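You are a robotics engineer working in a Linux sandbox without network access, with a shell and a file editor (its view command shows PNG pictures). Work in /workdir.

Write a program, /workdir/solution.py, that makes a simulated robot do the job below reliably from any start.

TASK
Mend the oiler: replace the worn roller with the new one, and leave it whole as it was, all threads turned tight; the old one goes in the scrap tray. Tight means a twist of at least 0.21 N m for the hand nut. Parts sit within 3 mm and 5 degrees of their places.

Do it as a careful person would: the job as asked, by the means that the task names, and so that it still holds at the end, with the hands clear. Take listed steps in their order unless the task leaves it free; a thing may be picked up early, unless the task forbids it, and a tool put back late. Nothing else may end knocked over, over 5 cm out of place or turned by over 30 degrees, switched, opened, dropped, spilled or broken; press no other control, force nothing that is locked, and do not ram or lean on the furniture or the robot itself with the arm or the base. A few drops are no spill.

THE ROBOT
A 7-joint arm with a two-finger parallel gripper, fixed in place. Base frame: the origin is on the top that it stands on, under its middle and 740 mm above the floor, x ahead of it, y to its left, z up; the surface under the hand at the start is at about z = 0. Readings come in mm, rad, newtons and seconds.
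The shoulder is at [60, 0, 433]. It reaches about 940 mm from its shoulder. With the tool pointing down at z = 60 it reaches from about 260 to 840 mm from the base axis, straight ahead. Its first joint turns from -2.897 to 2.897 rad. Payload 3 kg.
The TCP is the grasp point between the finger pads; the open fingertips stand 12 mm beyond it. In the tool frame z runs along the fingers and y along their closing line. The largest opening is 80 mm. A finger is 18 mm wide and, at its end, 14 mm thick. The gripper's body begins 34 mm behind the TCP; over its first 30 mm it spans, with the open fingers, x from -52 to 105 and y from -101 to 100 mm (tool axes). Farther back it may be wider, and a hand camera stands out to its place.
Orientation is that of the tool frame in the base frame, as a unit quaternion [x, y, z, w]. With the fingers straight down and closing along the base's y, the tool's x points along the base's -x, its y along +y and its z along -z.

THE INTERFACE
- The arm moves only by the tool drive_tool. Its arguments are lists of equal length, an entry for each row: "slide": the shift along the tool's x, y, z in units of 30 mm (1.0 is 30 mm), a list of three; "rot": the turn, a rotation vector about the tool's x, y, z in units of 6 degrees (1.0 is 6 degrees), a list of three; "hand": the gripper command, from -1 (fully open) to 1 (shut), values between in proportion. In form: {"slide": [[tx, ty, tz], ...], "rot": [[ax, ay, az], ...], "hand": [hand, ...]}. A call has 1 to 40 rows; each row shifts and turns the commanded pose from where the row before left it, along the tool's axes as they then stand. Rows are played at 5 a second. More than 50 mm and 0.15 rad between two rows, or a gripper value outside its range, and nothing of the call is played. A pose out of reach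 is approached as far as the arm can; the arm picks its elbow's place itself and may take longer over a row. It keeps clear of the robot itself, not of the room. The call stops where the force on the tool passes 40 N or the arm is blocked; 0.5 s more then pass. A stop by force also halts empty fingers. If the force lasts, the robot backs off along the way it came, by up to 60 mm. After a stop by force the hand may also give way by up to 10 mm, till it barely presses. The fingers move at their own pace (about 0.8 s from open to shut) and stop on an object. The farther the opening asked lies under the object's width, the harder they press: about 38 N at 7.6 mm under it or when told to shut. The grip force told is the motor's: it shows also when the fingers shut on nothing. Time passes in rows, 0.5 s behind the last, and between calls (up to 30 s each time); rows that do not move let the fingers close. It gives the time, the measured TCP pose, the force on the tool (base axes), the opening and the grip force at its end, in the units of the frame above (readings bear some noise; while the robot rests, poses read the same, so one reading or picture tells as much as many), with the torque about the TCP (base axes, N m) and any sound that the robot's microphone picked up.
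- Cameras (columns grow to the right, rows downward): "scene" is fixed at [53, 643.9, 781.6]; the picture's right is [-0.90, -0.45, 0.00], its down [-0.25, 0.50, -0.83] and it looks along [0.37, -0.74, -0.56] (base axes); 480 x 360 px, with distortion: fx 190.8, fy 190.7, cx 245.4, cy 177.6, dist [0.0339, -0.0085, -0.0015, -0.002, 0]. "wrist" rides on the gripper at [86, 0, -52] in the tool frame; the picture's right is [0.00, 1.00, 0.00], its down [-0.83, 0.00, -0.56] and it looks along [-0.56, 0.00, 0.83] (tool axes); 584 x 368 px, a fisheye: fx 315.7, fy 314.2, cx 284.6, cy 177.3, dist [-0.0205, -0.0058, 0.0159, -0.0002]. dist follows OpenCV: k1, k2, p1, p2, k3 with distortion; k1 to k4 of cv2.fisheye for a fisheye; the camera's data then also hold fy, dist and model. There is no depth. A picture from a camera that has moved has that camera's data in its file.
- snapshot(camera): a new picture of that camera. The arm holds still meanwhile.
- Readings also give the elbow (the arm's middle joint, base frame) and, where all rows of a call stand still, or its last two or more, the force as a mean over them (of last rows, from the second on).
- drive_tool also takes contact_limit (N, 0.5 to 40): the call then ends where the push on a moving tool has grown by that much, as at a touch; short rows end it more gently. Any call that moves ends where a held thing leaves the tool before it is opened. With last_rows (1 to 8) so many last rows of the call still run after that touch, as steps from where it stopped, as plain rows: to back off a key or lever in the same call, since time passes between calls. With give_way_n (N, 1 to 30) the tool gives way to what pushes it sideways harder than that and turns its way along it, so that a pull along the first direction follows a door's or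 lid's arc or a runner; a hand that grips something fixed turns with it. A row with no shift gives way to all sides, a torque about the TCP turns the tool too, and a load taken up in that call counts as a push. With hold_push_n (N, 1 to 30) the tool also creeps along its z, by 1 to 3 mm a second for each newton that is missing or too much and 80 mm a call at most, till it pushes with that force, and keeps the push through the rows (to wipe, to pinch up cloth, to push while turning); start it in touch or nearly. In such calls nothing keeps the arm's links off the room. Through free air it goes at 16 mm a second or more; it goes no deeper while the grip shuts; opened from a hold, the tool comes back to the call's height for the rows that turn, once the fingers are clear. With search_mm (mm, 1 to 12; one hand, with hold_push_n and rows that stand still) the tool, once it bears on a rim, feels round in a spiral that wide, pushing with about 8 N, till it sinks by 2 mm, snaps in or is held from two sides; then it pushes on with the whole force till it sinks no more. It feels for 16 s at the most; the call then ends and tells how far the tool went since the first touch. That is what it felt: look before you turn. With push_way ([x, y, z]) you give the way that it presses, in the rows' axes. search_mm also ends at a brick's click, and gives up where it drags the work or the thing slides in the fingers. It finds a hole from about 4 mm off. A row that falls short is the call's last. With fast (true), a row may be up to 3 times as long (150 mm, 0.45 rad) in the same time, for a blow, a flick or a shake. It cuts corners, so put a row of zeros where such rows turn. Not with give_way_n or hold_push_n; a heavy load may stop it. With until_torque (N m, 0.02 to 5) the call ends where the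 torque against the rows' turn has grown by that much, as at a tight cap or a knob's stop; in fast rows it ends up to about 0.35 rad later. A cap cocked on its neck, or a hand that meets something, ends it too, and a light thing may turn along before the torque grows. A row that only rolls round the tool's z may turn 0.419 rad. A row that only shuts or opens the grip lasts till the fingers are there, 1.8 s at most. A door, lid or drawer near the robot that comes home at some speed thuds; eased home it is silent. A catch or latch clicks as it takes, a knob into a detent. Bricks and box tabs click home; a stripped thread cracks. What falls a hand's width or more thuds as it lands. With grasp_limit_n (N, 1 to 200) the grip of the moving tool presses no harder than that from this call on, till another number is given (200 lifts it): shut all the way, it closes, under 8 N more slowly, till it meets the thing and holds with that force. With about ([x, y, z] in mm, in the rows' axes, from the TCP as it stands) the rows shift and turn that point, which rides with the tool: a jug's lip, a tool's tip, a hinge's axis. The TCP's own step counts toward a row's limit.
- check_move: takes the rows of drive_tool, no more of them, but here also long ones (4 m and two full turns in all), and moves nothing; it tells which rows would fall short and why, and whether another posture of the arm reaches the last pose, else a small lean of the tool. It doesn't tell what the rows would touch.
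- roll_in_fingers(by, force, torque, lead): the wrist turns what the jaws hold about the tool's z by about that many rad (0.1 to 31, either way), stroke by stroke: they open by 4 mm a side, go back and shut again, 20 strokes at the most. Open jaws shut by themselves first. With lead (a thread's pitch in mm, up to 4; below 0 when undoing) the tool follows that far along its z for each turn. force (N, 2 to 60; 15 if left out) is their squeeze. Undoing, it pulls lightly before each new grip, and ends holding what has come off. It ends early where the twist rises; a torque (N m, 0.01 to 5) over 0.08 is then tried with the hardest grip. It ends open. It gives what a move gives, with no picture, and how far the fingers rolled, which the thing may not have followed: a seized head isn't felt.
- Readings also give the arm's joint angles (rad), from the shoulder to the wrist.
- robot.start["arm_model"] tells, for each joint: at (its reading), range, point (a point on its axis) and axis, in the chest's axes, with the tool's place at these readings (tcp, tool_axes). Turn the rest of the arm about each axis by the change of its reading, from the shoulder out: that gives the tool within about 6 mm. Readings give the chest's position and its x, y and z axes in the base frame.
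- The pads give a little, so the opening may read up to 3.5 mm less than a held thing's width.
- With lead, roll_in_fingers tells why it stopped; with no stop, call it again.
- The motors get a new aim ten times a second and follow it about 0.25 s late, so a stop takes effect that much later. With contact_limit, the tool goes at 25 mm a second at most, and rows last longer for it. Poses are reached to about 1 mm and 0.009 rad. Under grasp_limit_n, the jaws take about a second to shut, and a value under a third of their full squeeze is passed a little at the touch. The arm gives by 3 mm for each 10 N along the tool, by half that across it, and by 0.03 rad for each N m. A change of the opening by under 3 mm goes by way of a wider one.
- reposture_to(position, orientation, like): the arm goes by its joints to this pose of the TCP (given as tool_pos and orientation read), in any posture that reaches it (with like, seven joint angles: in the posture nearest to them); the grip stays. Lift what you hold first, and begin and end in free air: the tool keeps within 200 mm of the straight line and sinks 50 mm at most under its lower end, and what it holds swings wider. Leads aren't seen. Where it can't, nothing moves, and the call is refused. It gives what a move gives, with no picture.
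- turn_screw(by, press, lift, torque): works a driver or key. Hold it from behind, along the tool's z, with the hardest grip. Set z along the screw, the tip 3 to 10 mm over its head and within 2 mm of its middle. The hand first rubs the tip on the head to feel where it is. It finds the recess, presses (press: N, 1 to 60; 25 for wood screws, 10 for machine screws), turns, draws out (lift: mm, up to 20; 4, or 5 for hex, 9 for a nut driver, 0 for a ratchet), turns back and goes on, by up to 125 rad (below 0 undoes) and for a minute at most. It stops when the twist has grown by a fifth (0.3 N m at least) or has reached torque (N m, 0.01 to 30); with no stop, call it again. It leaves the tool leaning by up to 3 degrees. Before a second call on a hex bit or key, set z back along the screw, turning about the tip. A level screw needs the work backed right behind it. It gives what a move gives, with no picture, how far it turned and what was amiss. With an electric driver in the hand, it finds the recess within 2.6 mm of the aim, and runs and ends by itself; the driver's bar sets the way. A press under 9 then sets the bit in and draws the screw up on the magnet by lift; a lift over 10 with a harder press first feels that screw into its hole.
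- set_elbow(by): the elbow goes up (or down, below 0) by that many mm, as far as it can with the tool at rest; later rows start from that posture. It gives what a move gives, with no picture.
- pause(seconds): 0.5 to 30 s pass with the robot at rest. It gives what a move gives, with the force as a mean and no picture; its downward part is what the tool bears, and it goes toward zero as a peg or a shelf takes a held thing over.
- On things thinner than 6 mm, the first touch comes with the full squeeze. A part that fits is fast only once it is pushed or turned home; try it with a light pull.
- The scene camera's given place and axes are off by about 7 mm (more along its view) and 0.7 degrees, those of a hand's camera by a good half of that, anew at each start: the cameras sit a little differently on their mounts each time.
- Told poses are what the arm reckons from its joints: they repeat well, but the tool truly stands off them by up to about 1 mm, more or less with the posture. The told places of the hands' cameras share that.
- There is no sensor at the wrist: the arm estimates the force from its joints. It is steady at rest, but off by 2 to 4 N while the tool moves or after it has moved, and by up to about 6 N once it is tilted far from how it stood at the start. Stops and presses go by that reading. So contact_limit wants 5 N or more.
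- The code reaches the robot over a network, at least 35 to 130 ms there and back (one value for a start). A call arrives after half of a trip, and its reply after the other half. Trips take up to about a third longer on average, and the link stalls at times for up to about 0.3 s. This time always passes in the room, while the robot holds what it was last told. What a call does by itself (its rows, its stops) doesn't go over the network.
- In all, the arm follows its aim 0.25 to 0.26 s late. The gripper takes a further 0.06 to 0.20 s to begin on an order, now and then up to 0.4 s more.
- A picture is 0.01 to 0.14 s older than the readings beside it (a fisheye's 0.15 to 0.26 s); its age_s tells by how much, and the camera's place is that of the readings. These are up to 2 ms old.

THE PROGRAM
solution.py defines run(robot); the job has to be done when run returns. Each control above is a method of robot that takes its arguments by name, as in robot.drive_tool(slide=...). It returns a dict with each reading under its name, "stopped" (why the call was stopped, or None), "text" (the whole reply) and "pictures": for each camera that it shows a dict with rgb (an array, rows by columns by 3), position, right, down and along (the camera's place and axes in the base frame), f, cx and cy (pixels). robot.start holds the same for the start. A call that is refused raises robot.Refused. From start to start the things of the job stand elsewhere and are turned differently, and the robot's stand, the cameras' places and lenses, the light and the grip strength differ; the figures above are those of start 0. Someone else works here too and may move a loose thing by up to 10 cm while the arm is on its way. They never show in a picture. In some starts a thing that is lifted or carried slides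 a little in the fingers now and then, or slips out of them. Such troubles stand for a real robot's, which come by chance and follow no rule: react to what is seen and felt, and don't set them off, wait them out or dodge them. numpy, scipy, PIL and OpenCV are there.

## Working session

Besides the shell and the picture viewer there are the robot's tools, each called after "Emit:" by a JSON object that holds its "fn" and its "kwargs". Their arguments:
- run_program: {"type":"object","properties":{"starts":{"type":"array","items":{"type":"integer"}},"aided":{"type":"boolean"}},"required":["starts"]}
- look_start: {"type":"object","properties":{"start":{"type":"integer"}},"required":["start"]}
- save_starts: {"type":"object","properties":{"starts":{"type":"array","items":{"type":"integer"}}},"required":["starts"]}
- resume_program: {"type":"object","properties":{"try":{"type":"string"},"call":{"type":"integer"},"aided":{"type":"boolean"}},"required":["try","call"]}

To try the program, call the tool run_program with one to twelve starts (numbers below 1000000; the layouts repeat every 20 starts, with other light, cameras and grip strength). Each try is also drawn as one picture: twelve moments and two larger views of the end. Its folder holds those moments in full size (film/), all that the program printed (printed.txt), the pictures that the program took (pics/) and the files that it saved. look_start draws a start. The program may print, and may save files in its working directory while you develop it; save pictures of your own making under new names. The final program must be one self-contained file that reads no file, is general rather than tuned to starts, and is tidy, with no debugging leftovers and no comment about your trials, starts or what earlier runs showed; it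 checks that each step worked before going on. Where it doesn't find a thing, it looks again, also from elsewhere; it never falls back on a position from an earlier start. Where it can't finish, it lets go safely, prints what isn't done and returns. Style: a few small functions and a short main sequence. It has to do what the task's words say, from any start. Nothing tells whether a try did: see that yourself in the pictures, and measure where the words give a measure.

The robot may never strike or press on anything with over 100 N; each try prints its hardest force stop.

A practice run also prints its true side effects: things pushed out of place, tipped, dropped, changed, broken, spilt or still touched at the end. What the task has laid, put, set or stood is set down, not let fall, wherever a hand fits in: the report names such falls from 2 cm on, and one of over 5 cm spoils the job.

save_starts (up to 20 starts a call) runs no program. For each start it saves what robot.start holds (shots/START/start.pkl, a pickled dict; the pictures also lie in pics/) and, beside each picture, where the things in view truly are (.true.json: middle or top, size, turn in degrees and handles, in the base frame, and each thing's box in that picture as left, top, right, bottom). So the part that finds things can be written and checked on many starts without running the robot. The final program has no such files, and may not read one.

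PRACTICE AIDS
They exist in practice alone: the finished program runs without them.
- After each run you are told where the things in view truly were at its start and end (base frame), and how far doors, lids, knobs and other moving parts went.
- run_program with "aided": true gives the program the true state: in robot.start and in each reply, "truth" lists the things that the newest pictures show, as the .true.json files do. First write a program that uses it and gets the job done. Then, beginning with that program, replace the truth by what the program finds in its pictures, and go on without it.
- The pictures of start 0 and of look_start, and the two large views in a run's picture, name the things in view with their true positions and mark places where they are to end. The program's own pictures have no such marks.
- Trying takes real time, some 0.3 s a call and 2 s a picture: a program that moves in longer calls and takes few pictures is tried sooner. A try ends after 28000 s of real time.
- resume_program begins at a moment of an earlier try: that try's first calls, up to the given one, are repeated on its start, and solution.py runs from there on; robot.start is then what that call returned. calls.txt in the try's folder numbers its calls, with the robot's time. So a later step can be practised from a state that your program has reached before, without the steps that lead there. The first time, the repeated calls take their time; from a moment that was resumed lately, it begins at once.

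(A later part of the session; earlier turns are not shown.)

```bash
cd /workdir && ls && ls src dev runs && wc -l src/*.py && cat src/a_base.py src/b_view.py
```

```text
dev
m2.py
mk.sh
pics
runs
shots
solution.py
src
src_012
src_016
start0
tab.py
dev:
blk.sh
cam.py
debug.py
e1.py
e10.py
e2.py
e3.py
e4.py
e5.py
e6.py
e7.py
e8.py
e9.py
ed.py
exp_reach.py
fit0.py
fits.py
fix7.pkl
g1.py
lib0.py
lib1.py
lib2.py
moved.py
rel.py
rel2.py
sec.sh
show.py
slips.py
t1.py
t10.py
t11.py
t12.py
t13.py
t2.py
t3.py
t4.py
t5.py
t6.py
t7.py
t8.py
t9.py
v.py

runs:
002_start1
003_start7
004_start7
005_start7
006_start7
007_start7
008_start7
009_start7
010_start7
011_start0
011_start10
011_start11
011_start12
011_start13
011_start16
011_start17
011_start19
011_start2
011_start3
011_start8
011_start9
012_start0
012_start11
012_start14
012_start2
012_start4
012_start5
012_start7
012_start9
013_start7
014_start0
014_start1
014_start11
014_start13
014_start14
014_start19
014_start3
014_start4
014_start5
014_start7
014_start8
014_start9
015_start0
015_start1
015_start11
015_start13
015_start14
015_start19
015_start3
015_start4
015_start5
015_start7
015_start8
015_start9
016_start0
016_start10
016_start11
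016_start12
016_start15
016_start16
016_start17
016_start18
016_start19
016_start2
016_start6
016_start7
017_start0

src:
a_base.py
b_view.py
c_arm.py
d_site.py
e_job.py
  179 src/a_base.py
  158 src/b_view.py
  129 src/c_arm.py
  272 src/d_site.py
  449 src/e_job.py
 1187 total
"""Mend the strip oiler: swap its worn roller for the new one and build it up again.

Lengths are in mm and angles in degrees, unless a name says otherwise. A pose is a 4 x 4 matrix.
"""
from collections import namedtuple
from contextlib import suppress
from functools import cached_property
from itertools import chain, combinations, islice, product

import cv2
import numpy as np
from numpy.linalg import inv, norm
from scipy.optimize import least_squares
from scipy.spatial.transform import Rotation


class Mishap(Exception):
    """A step did not work."""


# ---------------------------------------------------------------- geometry

def pose(x=0, y=0, z=0, yaw=0, pitch=0, roll=0):
    T = np.eye(4)
    T[:3, :3] = Rotation.from_euler("ZYX", [yaw, pitch, roll], degrees=True).as_matrix()
    T[:3, 3] = x, y, z
    return T


def nudge(step):
    """The pose (or poses) for a shift and a rotation vector, six numbers in all."""
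    T = np.tile(np.eye(4), step.shape[:-1] + (1, 1))
    T[..., :3, :3] = Rotation.from_rotvec(np.radians(step[..., 3:])).as_matrix()
    T[..., :3, 3] = step[..., :3]
    return T


def step_between(A, B):
    """The shift and rotation vector that lead from pose A to pose B, in the axes of A."""
    D = inv(A) @ B
    return np.r_[D[:3, 3], np.degrees(Rotation.from_matrix(D[:3, :3]).as_rotvec())]


def raised(T, height):
    return pose(z=height) @ T


def apply(T, points):
    return points @ T[..., :3, :3].swapaxes(-1, -2) + T[..., None, :3, 3]


def bearing(vector):
    return np.degrees(np.arctan2(vector[1], vector[0]))


def footing(T):
    """The level pose on the bench under a thing, however it has tumbled."""
    return pose(*T[:2, 3], yaw=bearing(T[:, 0]) if abs(T[2, 0]) < 0.9 else bearing(T[:, 1]) - 90)


def tilt(T):
    return np.degrees(np.arccos(np.clip(T[2, 2], -1, 1)))


def withdrawn(T, height):
    """A hand pose drawn up by a height, in the plane between its fingers."""
    way = AXES[2] - T[2, 1] * T[:3, 1]
    return pose(*height * way / way[2]) @ T


def hand_pose(x=0, y=0, z=0, heading=0, lean=0, roll=0):
    """Fingers down, the camera behind them as seen along the heading; a lean lifts the camera."""
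    return pose(x, y, z, heading) @ pose(roll=roll) @ pose(pitch=180 + lean)


# ---------------------------------------------------------------- shapes

AXES = np.eye(3)
Solid = namedtuple("Solid", "centre half axis")


def box(xs, ys, zs, axis=None):
    """A box; with an axis, the cylinder that fills it. One number stands for a centred width."""
    spans = np.array([(-s / 2, s / 2) if np.isscalar(s) else sorted(s) for s in (xs, ys, zs)])
    return Solid(spans.mean(1), np.diff(spans)[:, 0] / 2, axis)


def shifted(shape, by):
    return [solid._replace(centre=solid.centre + by) for solid in shape]


def cloud(shape, spacing):
    """Points that fill a shape."""
    points = []
    for centre, half, axis in shape:
        ticks = [np.linspace(-1, 1, int(np.ceil(2 * h / spacing)) + 1) for h in half]
        unit = np.stack(np.meshgrid(*ticks), -1).reshape(-1, 3)
        if axis is not None:
            across = np.arange(3) != axis
            unit[:, across] /= np.maximum(1, norm(unit[:, across], axis=1, keepdims=True))
        points.append(centre + unit * half)
    return np.vstack(points)


def contour(solid, eye, spacing):
    """Points on a solid's edges and on its outline as seen from the eye, with their tangents."""
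    centre, half, k = solid

    def line(middle, k):
        ticks = np.linspace(-1, 1, max(3, int(2 * half[k] / spacing)) + 2)[1:-1, None]
        return np.c_[middle + ticks * half[k] * AXES[k], np.tile(AXES[k], (len(ticks), 1))]

    def spoke(angle):
        return np.outer(np.cos(angle), AXES[k - 2]) + np.outer(np.sin(angle), AXES[k - 1])

    if k is None:
        return np.vstack([line(centre + half * (a * AXES[k - 1] + b * AXES[k - 2]), k)
                          for k, a, b in product(range(3), (-1, 1), (-1, 1))])
    radius, to_eye = half[k - 1], (eye - centre)[[k - 2, k - 1]]
    angles = np.linspace(0, 2 * np.pi, max(16, int(7 * radius / spacing)), endpoint=False)
    pieces = [np.c_[centre + end * half * AXES[k] + radius * spoke(angles), spoke(angles + np.pi / 2)]
              for end in (-1, 1)]
    if norm(to_eye) > radius:
        sides = np.radians(bearing(to_eye)) + np.arccos(radius / norm(to_eye)) * np.array([-1, 1])
        pieces += [line(middle, k) for middle in centre + radius * spoke(sides)]
    return np.vstack(pieces)


def hidden(points, eye, solid):
    """Which points the solid hides from the eye."""
    centre, half, k = solid
    normals, depths = np.vstack([AXES, -AXES]), np.r_[half, half]
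    if k is not None:
        angles = np.arange(32) * np.pi / 16
        facets = np.outer(np.cos(angles), AXES[k - 2]) + np.outer(np.sin(angles), AXES[k - 1])
        normals, depths = np.vstack([normals, facets]), np.r_[depths, np.full(32, half[k - 1])]
    rate = (eye - points) @ normals.T
    crossing = (depths - 0.25 - (points - centre) @ normals.T) / np.where(rate == 0, 1e-9, rate)
    return np.where(rate < 0, crossing, 0).max(1) < np.where(rate >= 0, crossing, 1).min(1)


def outline(shape, in_camera, around=()):
    """The edge points of a shape that the camera sees past the solids around it, and their tangents."""
    eye = inv(in_camera)[:3, 3]
    edges = np.vstack([contour(solid, eye, max(1, norm(eye - solid.centre) / 70)) for solid in shape])
    for solid in [*shape, *around]:
        edges = edges[~hidden(edges[:, :3], eye, solid)]
    return edges[:, :3], edges[:, 3:]


SIDES = (-1, 1)
FRAME = ([box(235.6, 83.3, (0, 9))]
         + [box((70.5 * s, 89.8 * s), 51.2, (9, 101)) for s in SIDES]
         + [box((56 * s, 70.5 * s), (15 * t, 25.6 * t), (9, 101)) for s in SIDES for t in SIDES]
         + [box((76.6 * s, 83.4 * s), 6.8, (101, 126), 2) for s in SIDES])
ROLLER = [box(104.6, 39.4, 39.4, 0)] + [box((57.8 * s, 69.8 * s), 25.1, 43.4) for s in SIDES]
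BAR = ([box(183.8, 44, (-35.4, -23.2)), box(29.4, 29.4, (-12, 10.4), 2), box(31.6, 31.6, (10.4, 12.4), 2)]
       + [box((75.4 * s, 84.6 * s), 9.2, (-23.22, -23.2), 2) for s in SIDES])
NUT = [box(26.3, 26.3, (-5.4, 4.6), 2), box(16, 16, (-10.5, -5.4), 2), box(8.7, 8.7, (4.58, 4.6), 2)]
TRAY = ([box(190, 120, (0, 4))] + [box(190, (57 * s, 60 * s), (4, 35)) for s in SIDES]
        + [box((92 * s, 95 * s), 120, (4, 35)) for s in SIDES])
PALM = [box(44, 202, (-34, -50)), box(64, 206, (-50, -105)), box((-53, 0), 44, (-43, -80)),
        box((25, 90), 30, (-65, -95))]
CAMERA, CAMERA_SEAT = [box(44, 42, (-28, 0))], pose(86, 0, -52, pitch=-34)
WRIST = [box(130, 130, (-105, -330), 2)]


def hand_cloud(gap, spacing):
    return np.vstack([cloud(PALM + fingers(gap), spacing), apply(CAMERA_SEAT, cloud(CAMERA, spacing))])


def within(shape, points):
    """Whether any of the points lies inside a shape made of boxes."""
    return any((abs(points - centre) < half).all(1).any() for centre, half, _ in shape)


def fingers(gap):
    return [box(width, (s * (gap / 2 + inner), s * (gap / 2 + outer)), span) for s in SIDES
            for width, inner, outer, span in ((21, -1, 16, (-10, 13)), (24, 4, 29, (-45, -8)))]


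# ---------------------------------------------------------------- seeing

class View:
    """One picture of the hand camera. Colours are judged against that of the bench."""

    def __init__(self, picture, gap, tool):
        self.lens, self.gap, self.tool = picture, gap, tool
        self.told = pose(*picture["position"])
        axes = np.array([picture[name] for name in ("right", "down", "along")]).T
        self.told[:3, :3] = Rotation.from_matrix(axes).as_matrix()
        self.smooth = cv2.GaussianBlur(picture["rgb"].astype(np.float32), (0, 0), 0.9)
        self.tone = np.log(self.smooth + 45)
        self.mount(np.eye(4))

    def mount(self, correction):
        """Take the camera to sit off its told place by this much."""
        self.camera = self.told @ correction
        self.blind = self.silhouette(fingers(self.gap), self.tool, 3)

    def pixels(self, points):
        """Where points, given in the camera's axes, lie in the picture."""
        lens = self.lens
        off_axis = np.hypot(points[..., 0], points[..., 1]) + 1e-9
        angle = np.minimum(np.arctan2(off_axis, points[..., 2]), 1.4)
        scale = angle * np.polyval([*lens["dist"][::-1], 1], angle ** 2) / off_axis
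        return points[..., :2] * scale[..., None] * [lens["f"], lens["fy"]] + [lens["cx"], lens["cy"]]

    def on_level(self, pixels, height):
        """Where the rays through these pixels meet a level plane."""
        lens = self.lens
        matrix = np.array([[lens["f"], 0, lens["cx"]], [0, lens["fy"], lens["cy"]], [0, 0, 1]])
        flat = cv2.fisheye.undistortPoints(pixels.reshape(-1, 1, 2).astype(float), matrix, np.array(lens["dist"]))
        rays = np.c_[flat[:, 0], np.ones(len(flat))] @ self.camera[:3, :3].T
        drop = (height - self.camera[2, 3]) / np.minimum(rays[:, 2:], -1e-3)
        return self.camera[:2, 3] + rays[:, :2] * drop

    def lookup(self, image, pixels, *layer):
        """The image's values at these pixels, and which of the pixels are in plain sight."""
        exact = np.rint(pixels).astype(int)
        inside = np.clip(exact, 2, np.array(image.shape[1::-1]) - 3)
        index = inside[..., 1], inside[..., 0]
        return image[index + layer], (exact == inside).all(-1) & ~self.blind[index]

    def silhouette(self, shape, place, margin):
        mask = np.zeros(self.tone.shape[:2], np.uint8)
        for solid in shape:
            pixels = self.pixels(apply(inv(self.camera) @ place, cloud([solid], solid.half.max() / 2)))
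            cv2.fillConvexPoly(mask, cv2.convexHull(np.rint(pixels).astype(np.int32)), 1)
        return cv2.dilate(mask, np.ones((2 * margin + 1,) * 2, np.uint8)) > 0

    @cached_property
    def colours(self):
        red, green, blue = np.log(cv2.GaussianBlur(self.smooth, (0, 0), 0.8) + 4).transpose(2, 0, 1)
        warm, yellow = red - green, green - blue
        woody = (warm > 0.11) & (warm < 0.4) & (yellow > 0.22) & (yellow < 0.6)
        warm, yellow, light = (tone - np.median(np.r_[tone[woody], usual])
                               for tone, usual in ((warm, 0.2), (yellow, 0.35), (green, 4.8)))
        bleached = (warm < -0.07) & (warm > -0.36) & (yellow > -0.6)
        return {"wood": (warm > -0.07) & (warm < 0.13) & (yellow > -0.12) & (yellow < 0.2) & (light > -0.9),
                "red": (warm > 0.25) & (yellow < 0.2), "blue": yellow < -0.65,
                "cream": bleached & (light > -0.25), "metal": (bleached & (light > -0.8)) | (yellow > 0.25),
                "brown": (light < -0.6) & (warm > -0.15) & (warm < 0.2) & (yellow > -0.3) & (yellow < 0.2)}

    def patches(self, colour, height):
        """Each patch of a colour, taken to lie at this height: its pose, length, width and share of bench around."""
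        mask = cv2.morphologyEx(np.uint8(self.colours[colour] & ~self.blind), cv2.MORPH_OPEN, np.ones((3, 3)))
        for rim in cv2.findContours(mask, cv2.RETR_EXTERNAL, cv2.CHAIN_APPROX_NONE)[0]:
            if len(rim) > 14:
                rim = rim[:, 0]
                (x, y), sides, yaw = cv2.minAreaRect(np.float32(self.on_level(rim, height)))
                outward = rim - rim.mean(0)
                wood, seen = self.lookup(self.colours["wood"] | self.colours["red"],
                                         rim + 8 * outward / norm(outward, axis=1)[:, None])
                yield (pose(x, y, height, yaw + 90 * (sides[1] > sides[0])), max(sides), min(sides),
                       (wood & seen).sum() / (seen.sum() + 1))

    def project_edges(self, in_camera, points, tangents):
        pixels = self.pixels(apply(in_camera, points))
        normals = (self.pixels(apply(in_camera, points + 0.1 * tangents)) - pixels)[..., ::-1] * [1, -1]
        return pixels, normals / (norm(normals, axis=-1, keepdims=True) + 1e-9)

    @cached_property
    def edge_distance(self):
        """For each pixel and each of eight directions, how far off the nearest such edge is."""
        tone = cv2.GaussianBlur(self.tone - 0.6 * self.tone.mean(2, keepdims=True), (0, 0), 0.9)
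        dx, dy = (cv2.Sobel(tone, cv2.CV_32F, *order) / 8 for order in ((1, 0), (0, 1)))
        angle = np.arctan2(2 * (dx * dy).sum(2), (dx * dx - dy * dy).sum(2)) / 2
        strength = 1e4 * np.sqrt((dx * dx + dy * dy).sum(2))
        edges = cv2.Canny(*((strength * f(angle)).astype(np.int16) for f in (np.cos, np.sin)),
                          110, 180, L2gradient=True) > 0
        return np.dstack([cv2.distanceTransform(
            np.uint8(~(edges & (np.cos(2 * (angle - k * np.pi / 8)) > 0.75))), cv2.DIST_L2, 3) for k in range(8)])

    def support(self, in_camera, points, tangents, tolerance):
        """The share of an outline that lies on edges of the picture, for one pose or many."""
        pixels, normals = self.project_edges(in_camera, points, tangents)
        direction = np.rint(np.arctan2(normals[..., 1], normals[..., 0]) * 8 / np.pi).astype(int) % 8
        distance, seen = self.lookup(self.edge_distance, pixels, direction)
        hits = np.exp(-0.5 * (distance / tolerance) ** 2) * seen
        return hits.sum(-1) / (seen.sum(-1) + 0.1 * (~seen).sum(-1) + 1)

    def match_edges(self, in_camera, shape, around, reach):
        """For the shape's edge points: the picture's nearest edge, its normal, and a weight."""
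        points, tangents = outline(shape, in_camera, around)
        pixels, normals = self.project_edges(in_camera, points, tangents)
        seen = self.lookup(self.blind, pixels)[1]
        points, pixels, normals = points[seen], pixels[seen], normals[seen]
        if not seen.any():
            return points, pixels, normals, np.zeros(0)
        offsets = np.arange(-reach - 1.5, reach + 1.6, 0.5)
        scan = pixels[:, None] + offsets[:, None] * normals[:, None]
        beside = normals[:, None, ::-1] * [1, -1]
        tone = sum(cv2.remap(self.tone, np.float32(scan + k * beside), None, cv2.INTER_LINEAR,
                             borderMode=cv2.BORDER_REPLICATE) for k in (-1.5, 0, 1.5)) / 3
        change = tone[:, 2:] - tone[:, :-2]
        change = norm(change - 0.6 * change.mean(2, keepdims=True), axis=2)
        before, here, after, offsets = change[:, :-2], change[:, 1:-1], change[:, 2:], offsets[2:-2]
        peaks = here * (here >= before) * (here >= after)
        best = (np.minimum(peaks, 0.12) * np.exp(-(offsets / reach) ** 2)).argmax(1)
        index = np.arange(len(points)), best
        finer = (before - after)[index] / np.minimum((before - 2 * here + after)[index], -1e-9)
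        found = pixels + (offsets[best] + 0.25 * np.clip(finer, -1, 1))[:, None] * normals
        return points, found, normals, np.clip((peaks[index] - 0.014) / 0.04, 0, 1)


def align(views, shape, in_camera, spread, reaches, around=()):
    """The numbers, each likely within its spread, for which in_camera(view, numbers) fits the edges."""
    numbers = np.zeros(len(spread))
    for reach in reaches:
        matches = [view.match_edges(in_camera(view, numbers * spread), shape, around, reach) for view in views]

        def misfit(numbers):
            gaps = np.concatenate([
                weights * ((view.pixels(apply(in_camera(view, numbers * spread), points)) - found) * normals).sum(1)
                for view, (points, found, normals, weights) in zip(views, matches)])
            return np.r_[np.sign(gaps) * np.sqrt(np.log1p((4 * gaps / reach) ** 2)) * reach / 6, numbers]

        numbers = least_squares(misfit, numbers, max_nfev=12).x
    return numbers * spread


def locate(view, shape, guess, spread, around=()):
    """The pose near the guess that best fits the picture, and the share of its outline that is found."""
    spread, random = np.array(spread, float), np.random.default_rng(0)
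    start = inv(view.camera) @ guess
    points, tangents = outline(shape, start, around)
    sparse = slice(None, None, len(points) // 250 + 1)
    blur = 150 * spread[:3].max() / norm(start[:3, 3])
    best = np.zeros((1, 6))
    for scale in (1, 0.5, 0.25, 0.12, 0.06):
        trials = np.r_[best, random.choice(best, 900) + scale * random.normal(size=(900, 6))]
        scores = view.support(start @ nudge(trials * spread), points[sparse], tangents[sparse], max(1.5, blur * scale))
        best = trials[np.argsort(0.004 * (trials ** 2).sum(1) - scores)[:25]]
    start = start @ nudge(best[0] * spread)
    found = start @ nudge(align([view], shape, lambda _, step: start @ nudge(step), spread, (5, 3, 2, 2), around))
    return view.camera @ found, view.support(found, *outline(shape, found, around), 2)
```

```bash
cd /workdir && cat src/c_arm.py
```

```text
# ---------------------------------------------------------------- moving

SHOULDER = np.array([60, 0, 0])
SHOULDER_HEIGHT, WRIST_BEHIND, WRIST_ASIDE = 433, 207, 88
FOLDED, STRETCHED = 180, 708


def stretch(T):
    """How far from the shoulder the wrist has to be for a hand pose."""
    way = inv(T)[:3] @ np.r_[SHOULDER[:2], SHOULDER_HEIGHT, 1]
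    return np.hypot(way[2] + WRIST_BEHIND, norm(way[:2]) - WRIST_ASIDE)


def within_reach(T):
    """The pose, drawn in or out if it lies too far from the robot or too near."""
    outward = pose(yaw=bearing(T[:3, 3] - SHOULDER))[:2, 0]
    for _ in range(300):
        distance = stretch(T)
        if FOLDED <= distance <= STRETCHED:
            break
        T = pose(*outward * np.sign(FOLDED - distance)) @ T
    return T


def polar(T):
    """Radius, azimuth, height and wrist twist of a hand pose, and what is left of its turn."""
    x, y, z = T[:3, 3] - SHOULDER
    azimuth, heading = bearing((x, y)), bearing(T[:3, 1]) - 90
    twist = (azimuth - heading + 225) % 360 - 225
    return np.array([np.hypot(x, y), azimuth, z, twist]), pose(yaw=-heading) @ pose(*-T[:3, 3]) @ T


def path(A, B, step, turn=8):
    """Poses from A to B that go round the robot and keep the wrist within its range."""
    (a, slant_a), (b, slant_b) = polar(A), polar(B)
    change, swing = b - a, step_between(slant_a, slant_b)
    length = norm([change[0], np.radians(change[1]) * max(a[0], b[0]), change[2]])
    count = int(np.ceil(max(1, length / step, (abs(change[1] - change[3]) + norm(swing)) / turn)))
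    poses = []
    for share in np.linspace(0, 1, count + 1)[1:]:
        radius, azimuth, z, twist = a + share * change
        poses.append(pose(*SHOULDER, azimuth) @ pose(radius, 0, z, -twist) @ slant_a @ nudge(share * swing))
    return [within_reach(T) for T in poses]


class Arm:
    """The arm and gripper: aim is the commanded pose, tool the measured one."""

    def __init__(self, robot):
        self.robot, self.opening = robot, 80
        self.note(robot.start)
        self.aim = self.tool

    def note(self, reply):
        self.reply, self.gap = reply, reply["finger_gap"]
        self.tool = pose(*reply["tool_pos"])
        self.tool[:3, :3] = Rotation.from_quat(reply["orientation"]).as_matrix()

    def rows(self, poses):
        """Rows through the poses, rounded as finely as the arm takes them, and the pose where they end."""
        aim, steps = self.aim, np.zeros((len(poses), 6))
        for step, T in zip(steps, poses):
            exact = step_between(aim, T)
            step[:] = np.r_[exact[:3].round(1), np.degrees(np.radians(exact[3:]).round(3))]
            aim = aim @ nudge(step)
        return {"slide": (steps[:, :3] / 30).tolist(), "rot": (steps[:, 3:] / 6).tolist(),
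                "hand": [1 - self.opening / 40] * len(poses)}, aim

    def play(self, poses, **options):
        """Go through the poses; tell whether the arm got to the last one."""
        for first in range(0, len(poses), 40):
            rows, self.aim = self.rows(poses[first:first + 40])
            self.note(self.robot.drive_tool(**rows, **options))
            if self.reply["stopped"] or "out of reach" in self.reply["text"] or "search_mm" in options:
                self.aim = self.tool
                return False
        return True

    def go(self, *goals, step=45):
        """Move through free air."""
        self.aim = self.aim @ nudge(step_between(self.aim, self.tool) / 2)
        poses = [self.aim]
        for goal in goals:
            poses += path(poses[-1], within_reach(goal), step)
        if not self.play(poses[1:] + poses[-1:]):
            raise Mishap("the arm was stopped on its way")

    def feel(self, goal, limit, step=5):
        """Go to a pose, or straight up by a height, minding contact; tell whether the way was free."""
        goal = raised(self.aim, goal) if np.isscalar(goal) else goal
        far = [T for T in path(self.aim, goal, step, 1) if norm((T - goal)[:3, 3]) > 7]
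        return self.play(far + path([self.aim, *far][-1], goal, min(step, 2), 1), contact_limit=limit)

    def grip(self, opening):
        self.opening = min(80, opening)
        self.play([self.aim])

    def roll_left(self, way):
        """How far the wrist can still roll one way: clockwise from above is 1."""
        twist, joint = polar(self.aim)[0][3], np.degrees(self.reply["joint angles"][6])
        return min(90 - joint, 105 - twist) if way > 0 else max(-180 - joint, -195 - twist)

    def spin(self, angle, lead=0):
        """Roll about the fingers, clockwise from above, advancing by a thread's lead."""
        shares = np.linspace(0, 1, int(abs(angle) / 23) + 2)[1:]
        if not self.play([self.aim @ pose(z=lead * share * angle / 360, yaw=share * angle) for share in shares]):
            raise Mishap("the wrist was stopped in a turn")

    def unwind(self):
        """Work near the base swings the elbow round; take it back over the top, high in the air."""
        if abs(self.reply["joint angles"][2]) > 1.5:
            azimuth = np.radians(polar(self.aim)[0][1])
            above = hand_pose(*SHOULDER[:2] + 430 * np.array([np.cos(azimuth), np.sin(azimuth)]), 420,
                              np.degrees(azimuth))
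            self.go(raised(self.aim, 420 - self.aim[2, 3]), above)
            with suppress(self.robot.Refused):
                self.note(self.robot.reposture_to(position=self.reply["tool_pos"],
                                                  orientation=self.reply["orientation"],
                                                  like=[azimuth, 0, 0, 2, 0, 1.1, 0]))
                self.aim = self.tool

    def can_reach(self, goal):
        if not -205 < polar(goal)[0][3] < 115 or not FOLDED + 3 < stretch(goal) < STRETCHED - 3:
            return False
        above = within_reach(raised(goal, max(0, 200 - goal[2, 3])))
        rows, _ = self.rows(path(self.aim, above, 100, 25) + path(above, goal, 100))
        return "would fall short" not in self.robot.check_move(**rows)
```

```bash
cd /workdir && cat src/d_site.py
```

```text
# ---------------------------------------------------------------- the work place

# patch, level: the size of the coloured patch that gives a thing away, and its height over the origin.
# postures: the ways it can lie on the bench, upright first. turns: those that leave it looking the same.
# grips: the first suits the oiler. play: how the thing may shift and turn between the fingers.
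# entry: how high over its seat it first meets the posts or studs.
Kind = namedtuple("Kind", "shape colour patch level postures turns width grips play seat entry")
LEAN = 26
SPARE_GRIPS = [hand_pose(x, lean=lean, roll=roll) @ pose(z=-6 - abs(roll) / 9)
               for roll in (0, 12, -12, 22, -22) for lean in (LEAN, 12, 0, -10) for x in (0, -22, 22, -40, 40)
               if abs(lean * roll) < 400]
FELT = Kind(ROLLER, "cream", (104, 40), 0, [pose(z=21)] + [pose(z=19.7, roll=roll) for roll in (72, 84, -84, -72)],
            (0, 180), 39.7, [hand_pose(-34, 0, 6.5, 0, LEAN)] + SPARE_GRIPS, (4, 0.5, 2, 3, 3, 0.5), pose(z=37), 86)
HAND_NUT = Kind(NUT, "red", (29, 24), 2,
                [pose(z=10.5), pose(z=4.6, roll=180)] + [pose(0, 0, 13.2, yaw, 90) for yaw in range(0, 360, 30)],
                (0, 45, -45, 90, -90, 135, -135, 180), 27.1, [hand_pose(z=5.5, lean=lean) for lean in (0, -25, 44)],
                (2, 0.5, 0.7, 0.5, 2, 0.01), pose(80, 0, 124.5), 12.5)
KINDS = {
    "first nut": HAND_NUT._replace(seat=pose(-80, 0, 124.5)),
    "second nut": HAND_NUT,
    "oil bar": Kind(BAR, "metal", (184, 47), -26, [pose(z=35)], (0, 180), 29.8,
                    [hand_pose(0, 0, 1, 0, LEAN), hand_pose(z=2)], (2, 0.5, 2, 0.5, 3, 3), pose(z=137), 24),
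    "pressure roller": FELT._replace(colour="blue", grips=[hand_pose(-5, 0, 6.5, 0, 8)] + SPARE_GRIPS,
                                     seat=pose(z=79), entry=44),
    "worn roller": FELT._replace(colour="brown"),
    "new roller": FELT,
    "scrap tray": Kind(TRAY, "red", (190, 120), 30, [pose()], (0, 180), *[None] * 5),
}
CELL, CELLS = 5, 260
LEVELS = (280, 230, 180, 140, 110, 85, 65, 50, 38, 26, 14, 0)


def facing(T, turns, heading=None):
    """Of a symmetric thing's poses, the one nearest to a heading; by default, one that suits the wrist."""
    heading = bearing(T[:3, 3] - SHOULDER) + 30 if heading is None else heading
    return max((T @ pose(yaw=turn) for turn in turns), key=lambda T: T[:, 0] @ pose(yaw=heading)[:, 0])


def rest(name):
    """The height of a thing's origin when it stands upright on the bench."""
    return KINDS[name].postures[0][2, 3]


def locate_lying(view, name, guess):
    """Locate a thing that lies on the bench much as guessed."""
    axes = abs(inv(guess) @ footing(guess))[:3, :3]
    spread = np.r_[axes @ (4, 4, 0.5), axes @ ((0.2, 0.2, 2) if tilt(guess) < 15 else (5, 0.2, 6))]
    return locate(view, KINDS[name].shape, guess, spread)


def find_posture(view, name, ground):
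    """Of the ways that a thing can lie at a place, the one that fits the picture best, and its support."""
    fits = [locate_lying(view, name, ground @ posture) for posture in KINDS[name].postures]
    return max(fits, key=lambda fit: fit[1] + 0.03 * (fit is fits[0]))


class Site:
    """What is known of the oiler, the loose things and the room around them."""

    def __init__(self, robot):
        self.arm = Arm(robot)
        self.correction = np.eye(4)
        self.oiler = None
        self.relief, self.votes = np.full((CELLS, CELLS), LEVELS[0], np.float32), np.zeros((CELLS, CELLS))
        self.seated = ["worn roller", "pressure roller", "oil bar", "first nut", "second nut"]
        self.loose, self.slack = {}, dict.fromkeys(KINDS, 0)
        self.held, self.in_hand, self.gauged = None, None, False

    def seat(self, name):
        return self.oiler @ KINDS[name].seat

    def holds(self):
        return self.held is not None and self.arm.gap > KINDS[self.held].width - 8

    def assembly(self, without=None):
        return sum((shifted(KINDS[name].shape, KINDS[name].seat[:3, 3]) for name in self.seated if name != without),
                   FRAME)

    def things(self, without=None):
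        return [(self.assembly(), self.oiler)] + [(KINDS[name].shape, T) for name, T in self.loose.items()
                                                  if name != without]

    # ---- pictures

    def look(self):
        """Take a picture; if a thing is held, measure how it lies in the hand and blank it out."""
        picture = self.arm.robot.snapshot(camera="wrist")["pictures"]["wrist"]
        view = View(picture, self.arm.gap, self.arm.tool)
        view.mount(self.correction)
        self.camera_in_tool = inv(view.tool) @ view.camera
        if self.held:
            self.gauge(view)
        return view

    def gauge(self, view):
        """A held thing may have slid, or swung about the line between the fingers."""
        if not self.holds():
            raise Mishap("it slipped out of the fingers")
        kind, fits = KINDS[self.held], []
        for swing, widen in [(0, 1), (0, 3)] + [(swing * side, 2) for swing in (10, 22, 35, 50) for side in SIDES]:
            fits.append(locate(view, kind.shape, view.tool @ pose(pitch=swing) @ self.in_hand,
                               widen * np.array(kind.play)))
            if fits[-1][1] > 0.65:
                break
        place, support = max(fits, key=lambda fit: fit[1] + 0.1 * (fit is fits[0]))
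        self.gauged = support > 0.55
        if self.gauged:
            self.in_hand = inv(view.tool) @ place
        view.blind |= view.silhouette(kind.shape, view.tool @ self.in_hand, 4)

    def viewpoint(self, point, heading, lean, distance):
        """The hand pose from which the camera looks straight at a point."""
        camera = hand_pose(heading=heading, lean=lean) @ self.camera_in_tool
        return hand_pose(*(point - camera[:3, 3] - distance * camera[:3, 2]), heading, lean)

    def look_at(self, point, distance, turns=(0,), leans=(LEAN, 10, -5)):
        """Look from the first free viewpoint; turns count from the direction away from the robot."""
        for further, lean, turn in product((0, 100, 200), leans, turns):
            goal = self.viewpoint(point, bearing(point - SHOULDER) + turn, lean, distance + further)
            if self.headroom(goal, self.hand_points()) > 15 and self.arm.can_reach(goal):
                self.travel(goal)
                break
        return self.look()

    def spot_oiler(self, view):
        """Two red nuts, as far apart as the studs, with the oiler's outline under them."""
        nuts = [T[:3, 3] for T, length, width, _ in view.patches("red", 127) if 17 < width and length < 42]
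        fits = [locate(view, self.assembly(), pose(*(a + b)[:2] / 2, yaw=bearing(a - b)), (5, 5, 5, 0.5, 0.5, 2))
                for a, b in combinations(nuts, 2) if abs(norm(a - b) - 160) < 14]
        T, support = max(fits, key=lambda fit: fit[1], default=(None, 0))
        return facing(pose(*T[:2, 3], yaw=bearing(T[:, 0])), (0, 180)) if support > 0.45 else None

    def spot(self, name, view):
        """Where the picture shows a loose thing, or None; of several, the nearest to its last place."""
        kind = KINDS[name]
        last = self.loose.get(name, self.oiler)[:2, 3]
        others = [T[:2, 3] for other, T in self.loose.items() if other != name and KINDS[other].shape is kind.shape]
        guesses = [footing(T) for T, *size, bench in view.patches(kind.colour, rest(name) + kind.level)
                   if np.allclose(size, kind.patch, rtol=0.22, atol=5) and bench > 0.3
                   and all(norm(T[:2, 3] - other) > 15 for other in others)]
        for guess in sorted(guesses, key=lambda T: norm(T[:2, 3] - last)):
            place, support = find_posture(view, name, facing(guess, kind.turns))
            if support > 0.5:
                return place
        return None

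    def search(self, name):
        """Look for a loose thing where it last was, then in widening rounds; then look closely at how it lies."""
        last = self.loose.get(name, self.oiler)[:3, 3] * [1, 1, 0]
        rounds = [last + radius * pose(yaw=yaw)[:3, 0]
                  for radius, yaws in ((170, 90), (400, 45)) for yaw in range(0, 360, yaws)]
        for point, distance, turn in [(last, 260, 0), (last, 400, -80)] + [(point, 380, 0) for point in rounds]:
            place = self.spot(name, self.look_at(point, distance, (turn, 80)))
            if place is not None:
                self.loose[name] = place
                view = self.look_at(place[:3, 3], 110 + KINDS[name].patch[0], (0, 70, -70, 140), (0, LEAN))
                closer, support = find_posture(view, name, footing(place))
                self.loose[name] = closer if support > 0.6 else place
                return
        raise Mishap(f"the {name} was not found")

    # ---- room

    def cell(self, points):
        index = np.rint((points[..., :2] - self.oiler[:2, 3]) / CELL + CELLS / 2).astype(int).clip(0, CELLS - 1)
        return index[..., 0], index[..., 1]

    def carve(self, views):
        """Map how high unknown things may stand: there is air wherever the bench shows through.

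        Bench that most pictures do not show may lie under a roof, and proves nothing.
        """
        ground = self.oiler[:2, 3] + CELL * (np.indices((CELLS, CELLS)).transpose(1, 2, 0) - CELLS / 2)

        def sight(view, level):
            clear = np.any([view.colours["wood"]] + [view.silhouette(*thing, 5) for thing in self.things()], 0)
            points = np.dstack([ground, np.full((CELLS, CELLS), level)])
            return view.lookup(cv2.medianBlur(np.uint8(clear), 3) > 0, view.pixels(apply(inv(view.camera), points)))

        for free, seen in (sight(view, 0) for view in views):
            self.votes += seen * np.where(free, 2, -3)
        for view, level in product(views, LEVELS):
            eye, height = view.camera[:2, 3], view.camera[2, 3]
            behind = eye + (ground - eye) * height / max(1, height - level)
            free = np.all(sight(view, level), 0) & (self.votes[self.cell(behind)] > 0)
            self.relief[free] = np.minimum(self.relief[free], level)

    def heights(self, margin, without=None):
        """The height of everything on the bench, widened by a margin."""
        heights = self.relief.copy()
        for shape, place in self.things(without):
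            points = apply(place, cloud(shape, 4))
            np.maximum.at(heights, self.cell(points), points[:, 2])
        size = 2 * round(margin / CELL) + 1
        heights = cv2.dilate(heights, cv2.getStructuringElement(cv2.MORPH_ELLIPSE, (size, size)))
        return np.where(heights > 0, heights + 3, -10)

    def hand_points(self, gap=None):
        points = [hand_cloud(self.arm.opening if gap is None else gap, 12), cloud(WRIST, 30)]
        return np.vstack(points + ([apply(self.in_hand, cloud(KINDS[self.held].shape, 12))] if self.held else []))

    def headroom(self, tools, points, margin=10, without=None):
        """How far the points, riding on each hand pose, stay above what is under them."""
        points = apply(np.array(tools), points)
        return (points[..., 2] - self.heights(margin, without)[self.cell(points)]).min(-1)

    def travel(self, goal):
        """Go up, across at a height that clears everything, and down to the goal."""
        start = self.arm.aim
        level = max(start[2, 3], goal[2, 3])
        start, above = (within_reach(raised(T, level - T[2, 3])) for T in (start, goal))
        lift = max(0, 12 - self.headroom([start] + path(start, above, 20), self.hand_points(), 15).min())
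        self.arm.go(raised(start, lift), raised(above, lift), goal, step=25 if self.held else 45)


# ---------------------------------------------------------------- the survey

def find_oiler(site):
    """Turn the camera about; failing that, try again from above the bench that was seen."""
    arm = site.arm
    spot = arm.tool[:3, 3]
    for _ in range(3):
        bench = [spot[:2]]
        for turn in (None, 0, 70, -70, -110, 150):
            if turn is not None:
                arm.go(hand_pose(*spot[:2], 430, bearing(spot - SHOULDER) + turn, 10))
            view = site.look()
            site.oiler = site.spot_oiler(view)
            if site.oiler is not None:
                return
            bench += list(view.on_level(np.argwhere(view.colours["wood"])[::100, ::-1], 0))
        middle = np.median(bench, 0) - SHOULDER[:2]
        spot = SHOULDER + np.r_[middle * np.clip(norm(middle), 400, 550) / norm(middle), 0]
    raise Mishap("the oiler was not found")


def calibrate(site, views):
    """Fit the oiler's place and the camera's true seat on the hand to several pictures."""
    shape, spread = site.assembly(), np.array([3, 3, 6, 0.6, 0.6, 0.6, 10, 10, 0.5, 0.05, 0.05, 3])
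    for view in views:
        view.mount(site.correction)
    numbers = align(views, shape, lambda view, x: inv(view.camera @ nudge(x[:6])) @ site.oiler @ nudge(x[6:]),
                    spread, (14, 10, 6, 4, 3, 2, 2))
    site.correction, site.oiler = site.correction @ nudge(numbers[:6]), site.oiler @ nudge(numbers[6:])
    for view in views:
        view.mount(site.correction)
    places = [inv(view.camera) @ site.oiler for view in views]
    if np.median([view.support(T, *outline(shape, T), 2) for view, T in zip(views, places)]) < 0.5:
        raise Mishap("the oiler's outline does not fit the pictures")


def survey(site):
    """Find the oiler, the new roller and the tray, and map the free room."""
    find_oiler(site)
    top, radial = raised(site.oiler, 110)[:3, 3], bearing(site.oiler[:3, 3] - SHOULDER)
    site.arm.go(raised(site.arm.aim, 20))
    views = []
    for turn, lean, distance in ((-85, 25, 360), (0, 25, 360), (85, 25, 360), (170, 25, 360),
                                 (160, 5, 230), (70, 34, 190), (-10, 0, 220), (-80, 10, 210)):
        goal = site.viewpoint(top, radial + turn, lean, distance)
        if site.arm.can_reach(goal):
            site.arm.go(goal)
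            views.append(site.look())
    calibrate(site, views)
    for name, view in product(("new roller", "scrap tray"), views):
        if name not in site.loose and (place := site.spot(name, view)) is not None:
            site.loose[name] = place
    site.carve(views)
    for name in {"new roller", "scrap tray"} - set(site.loose):
        site.search(name)
```

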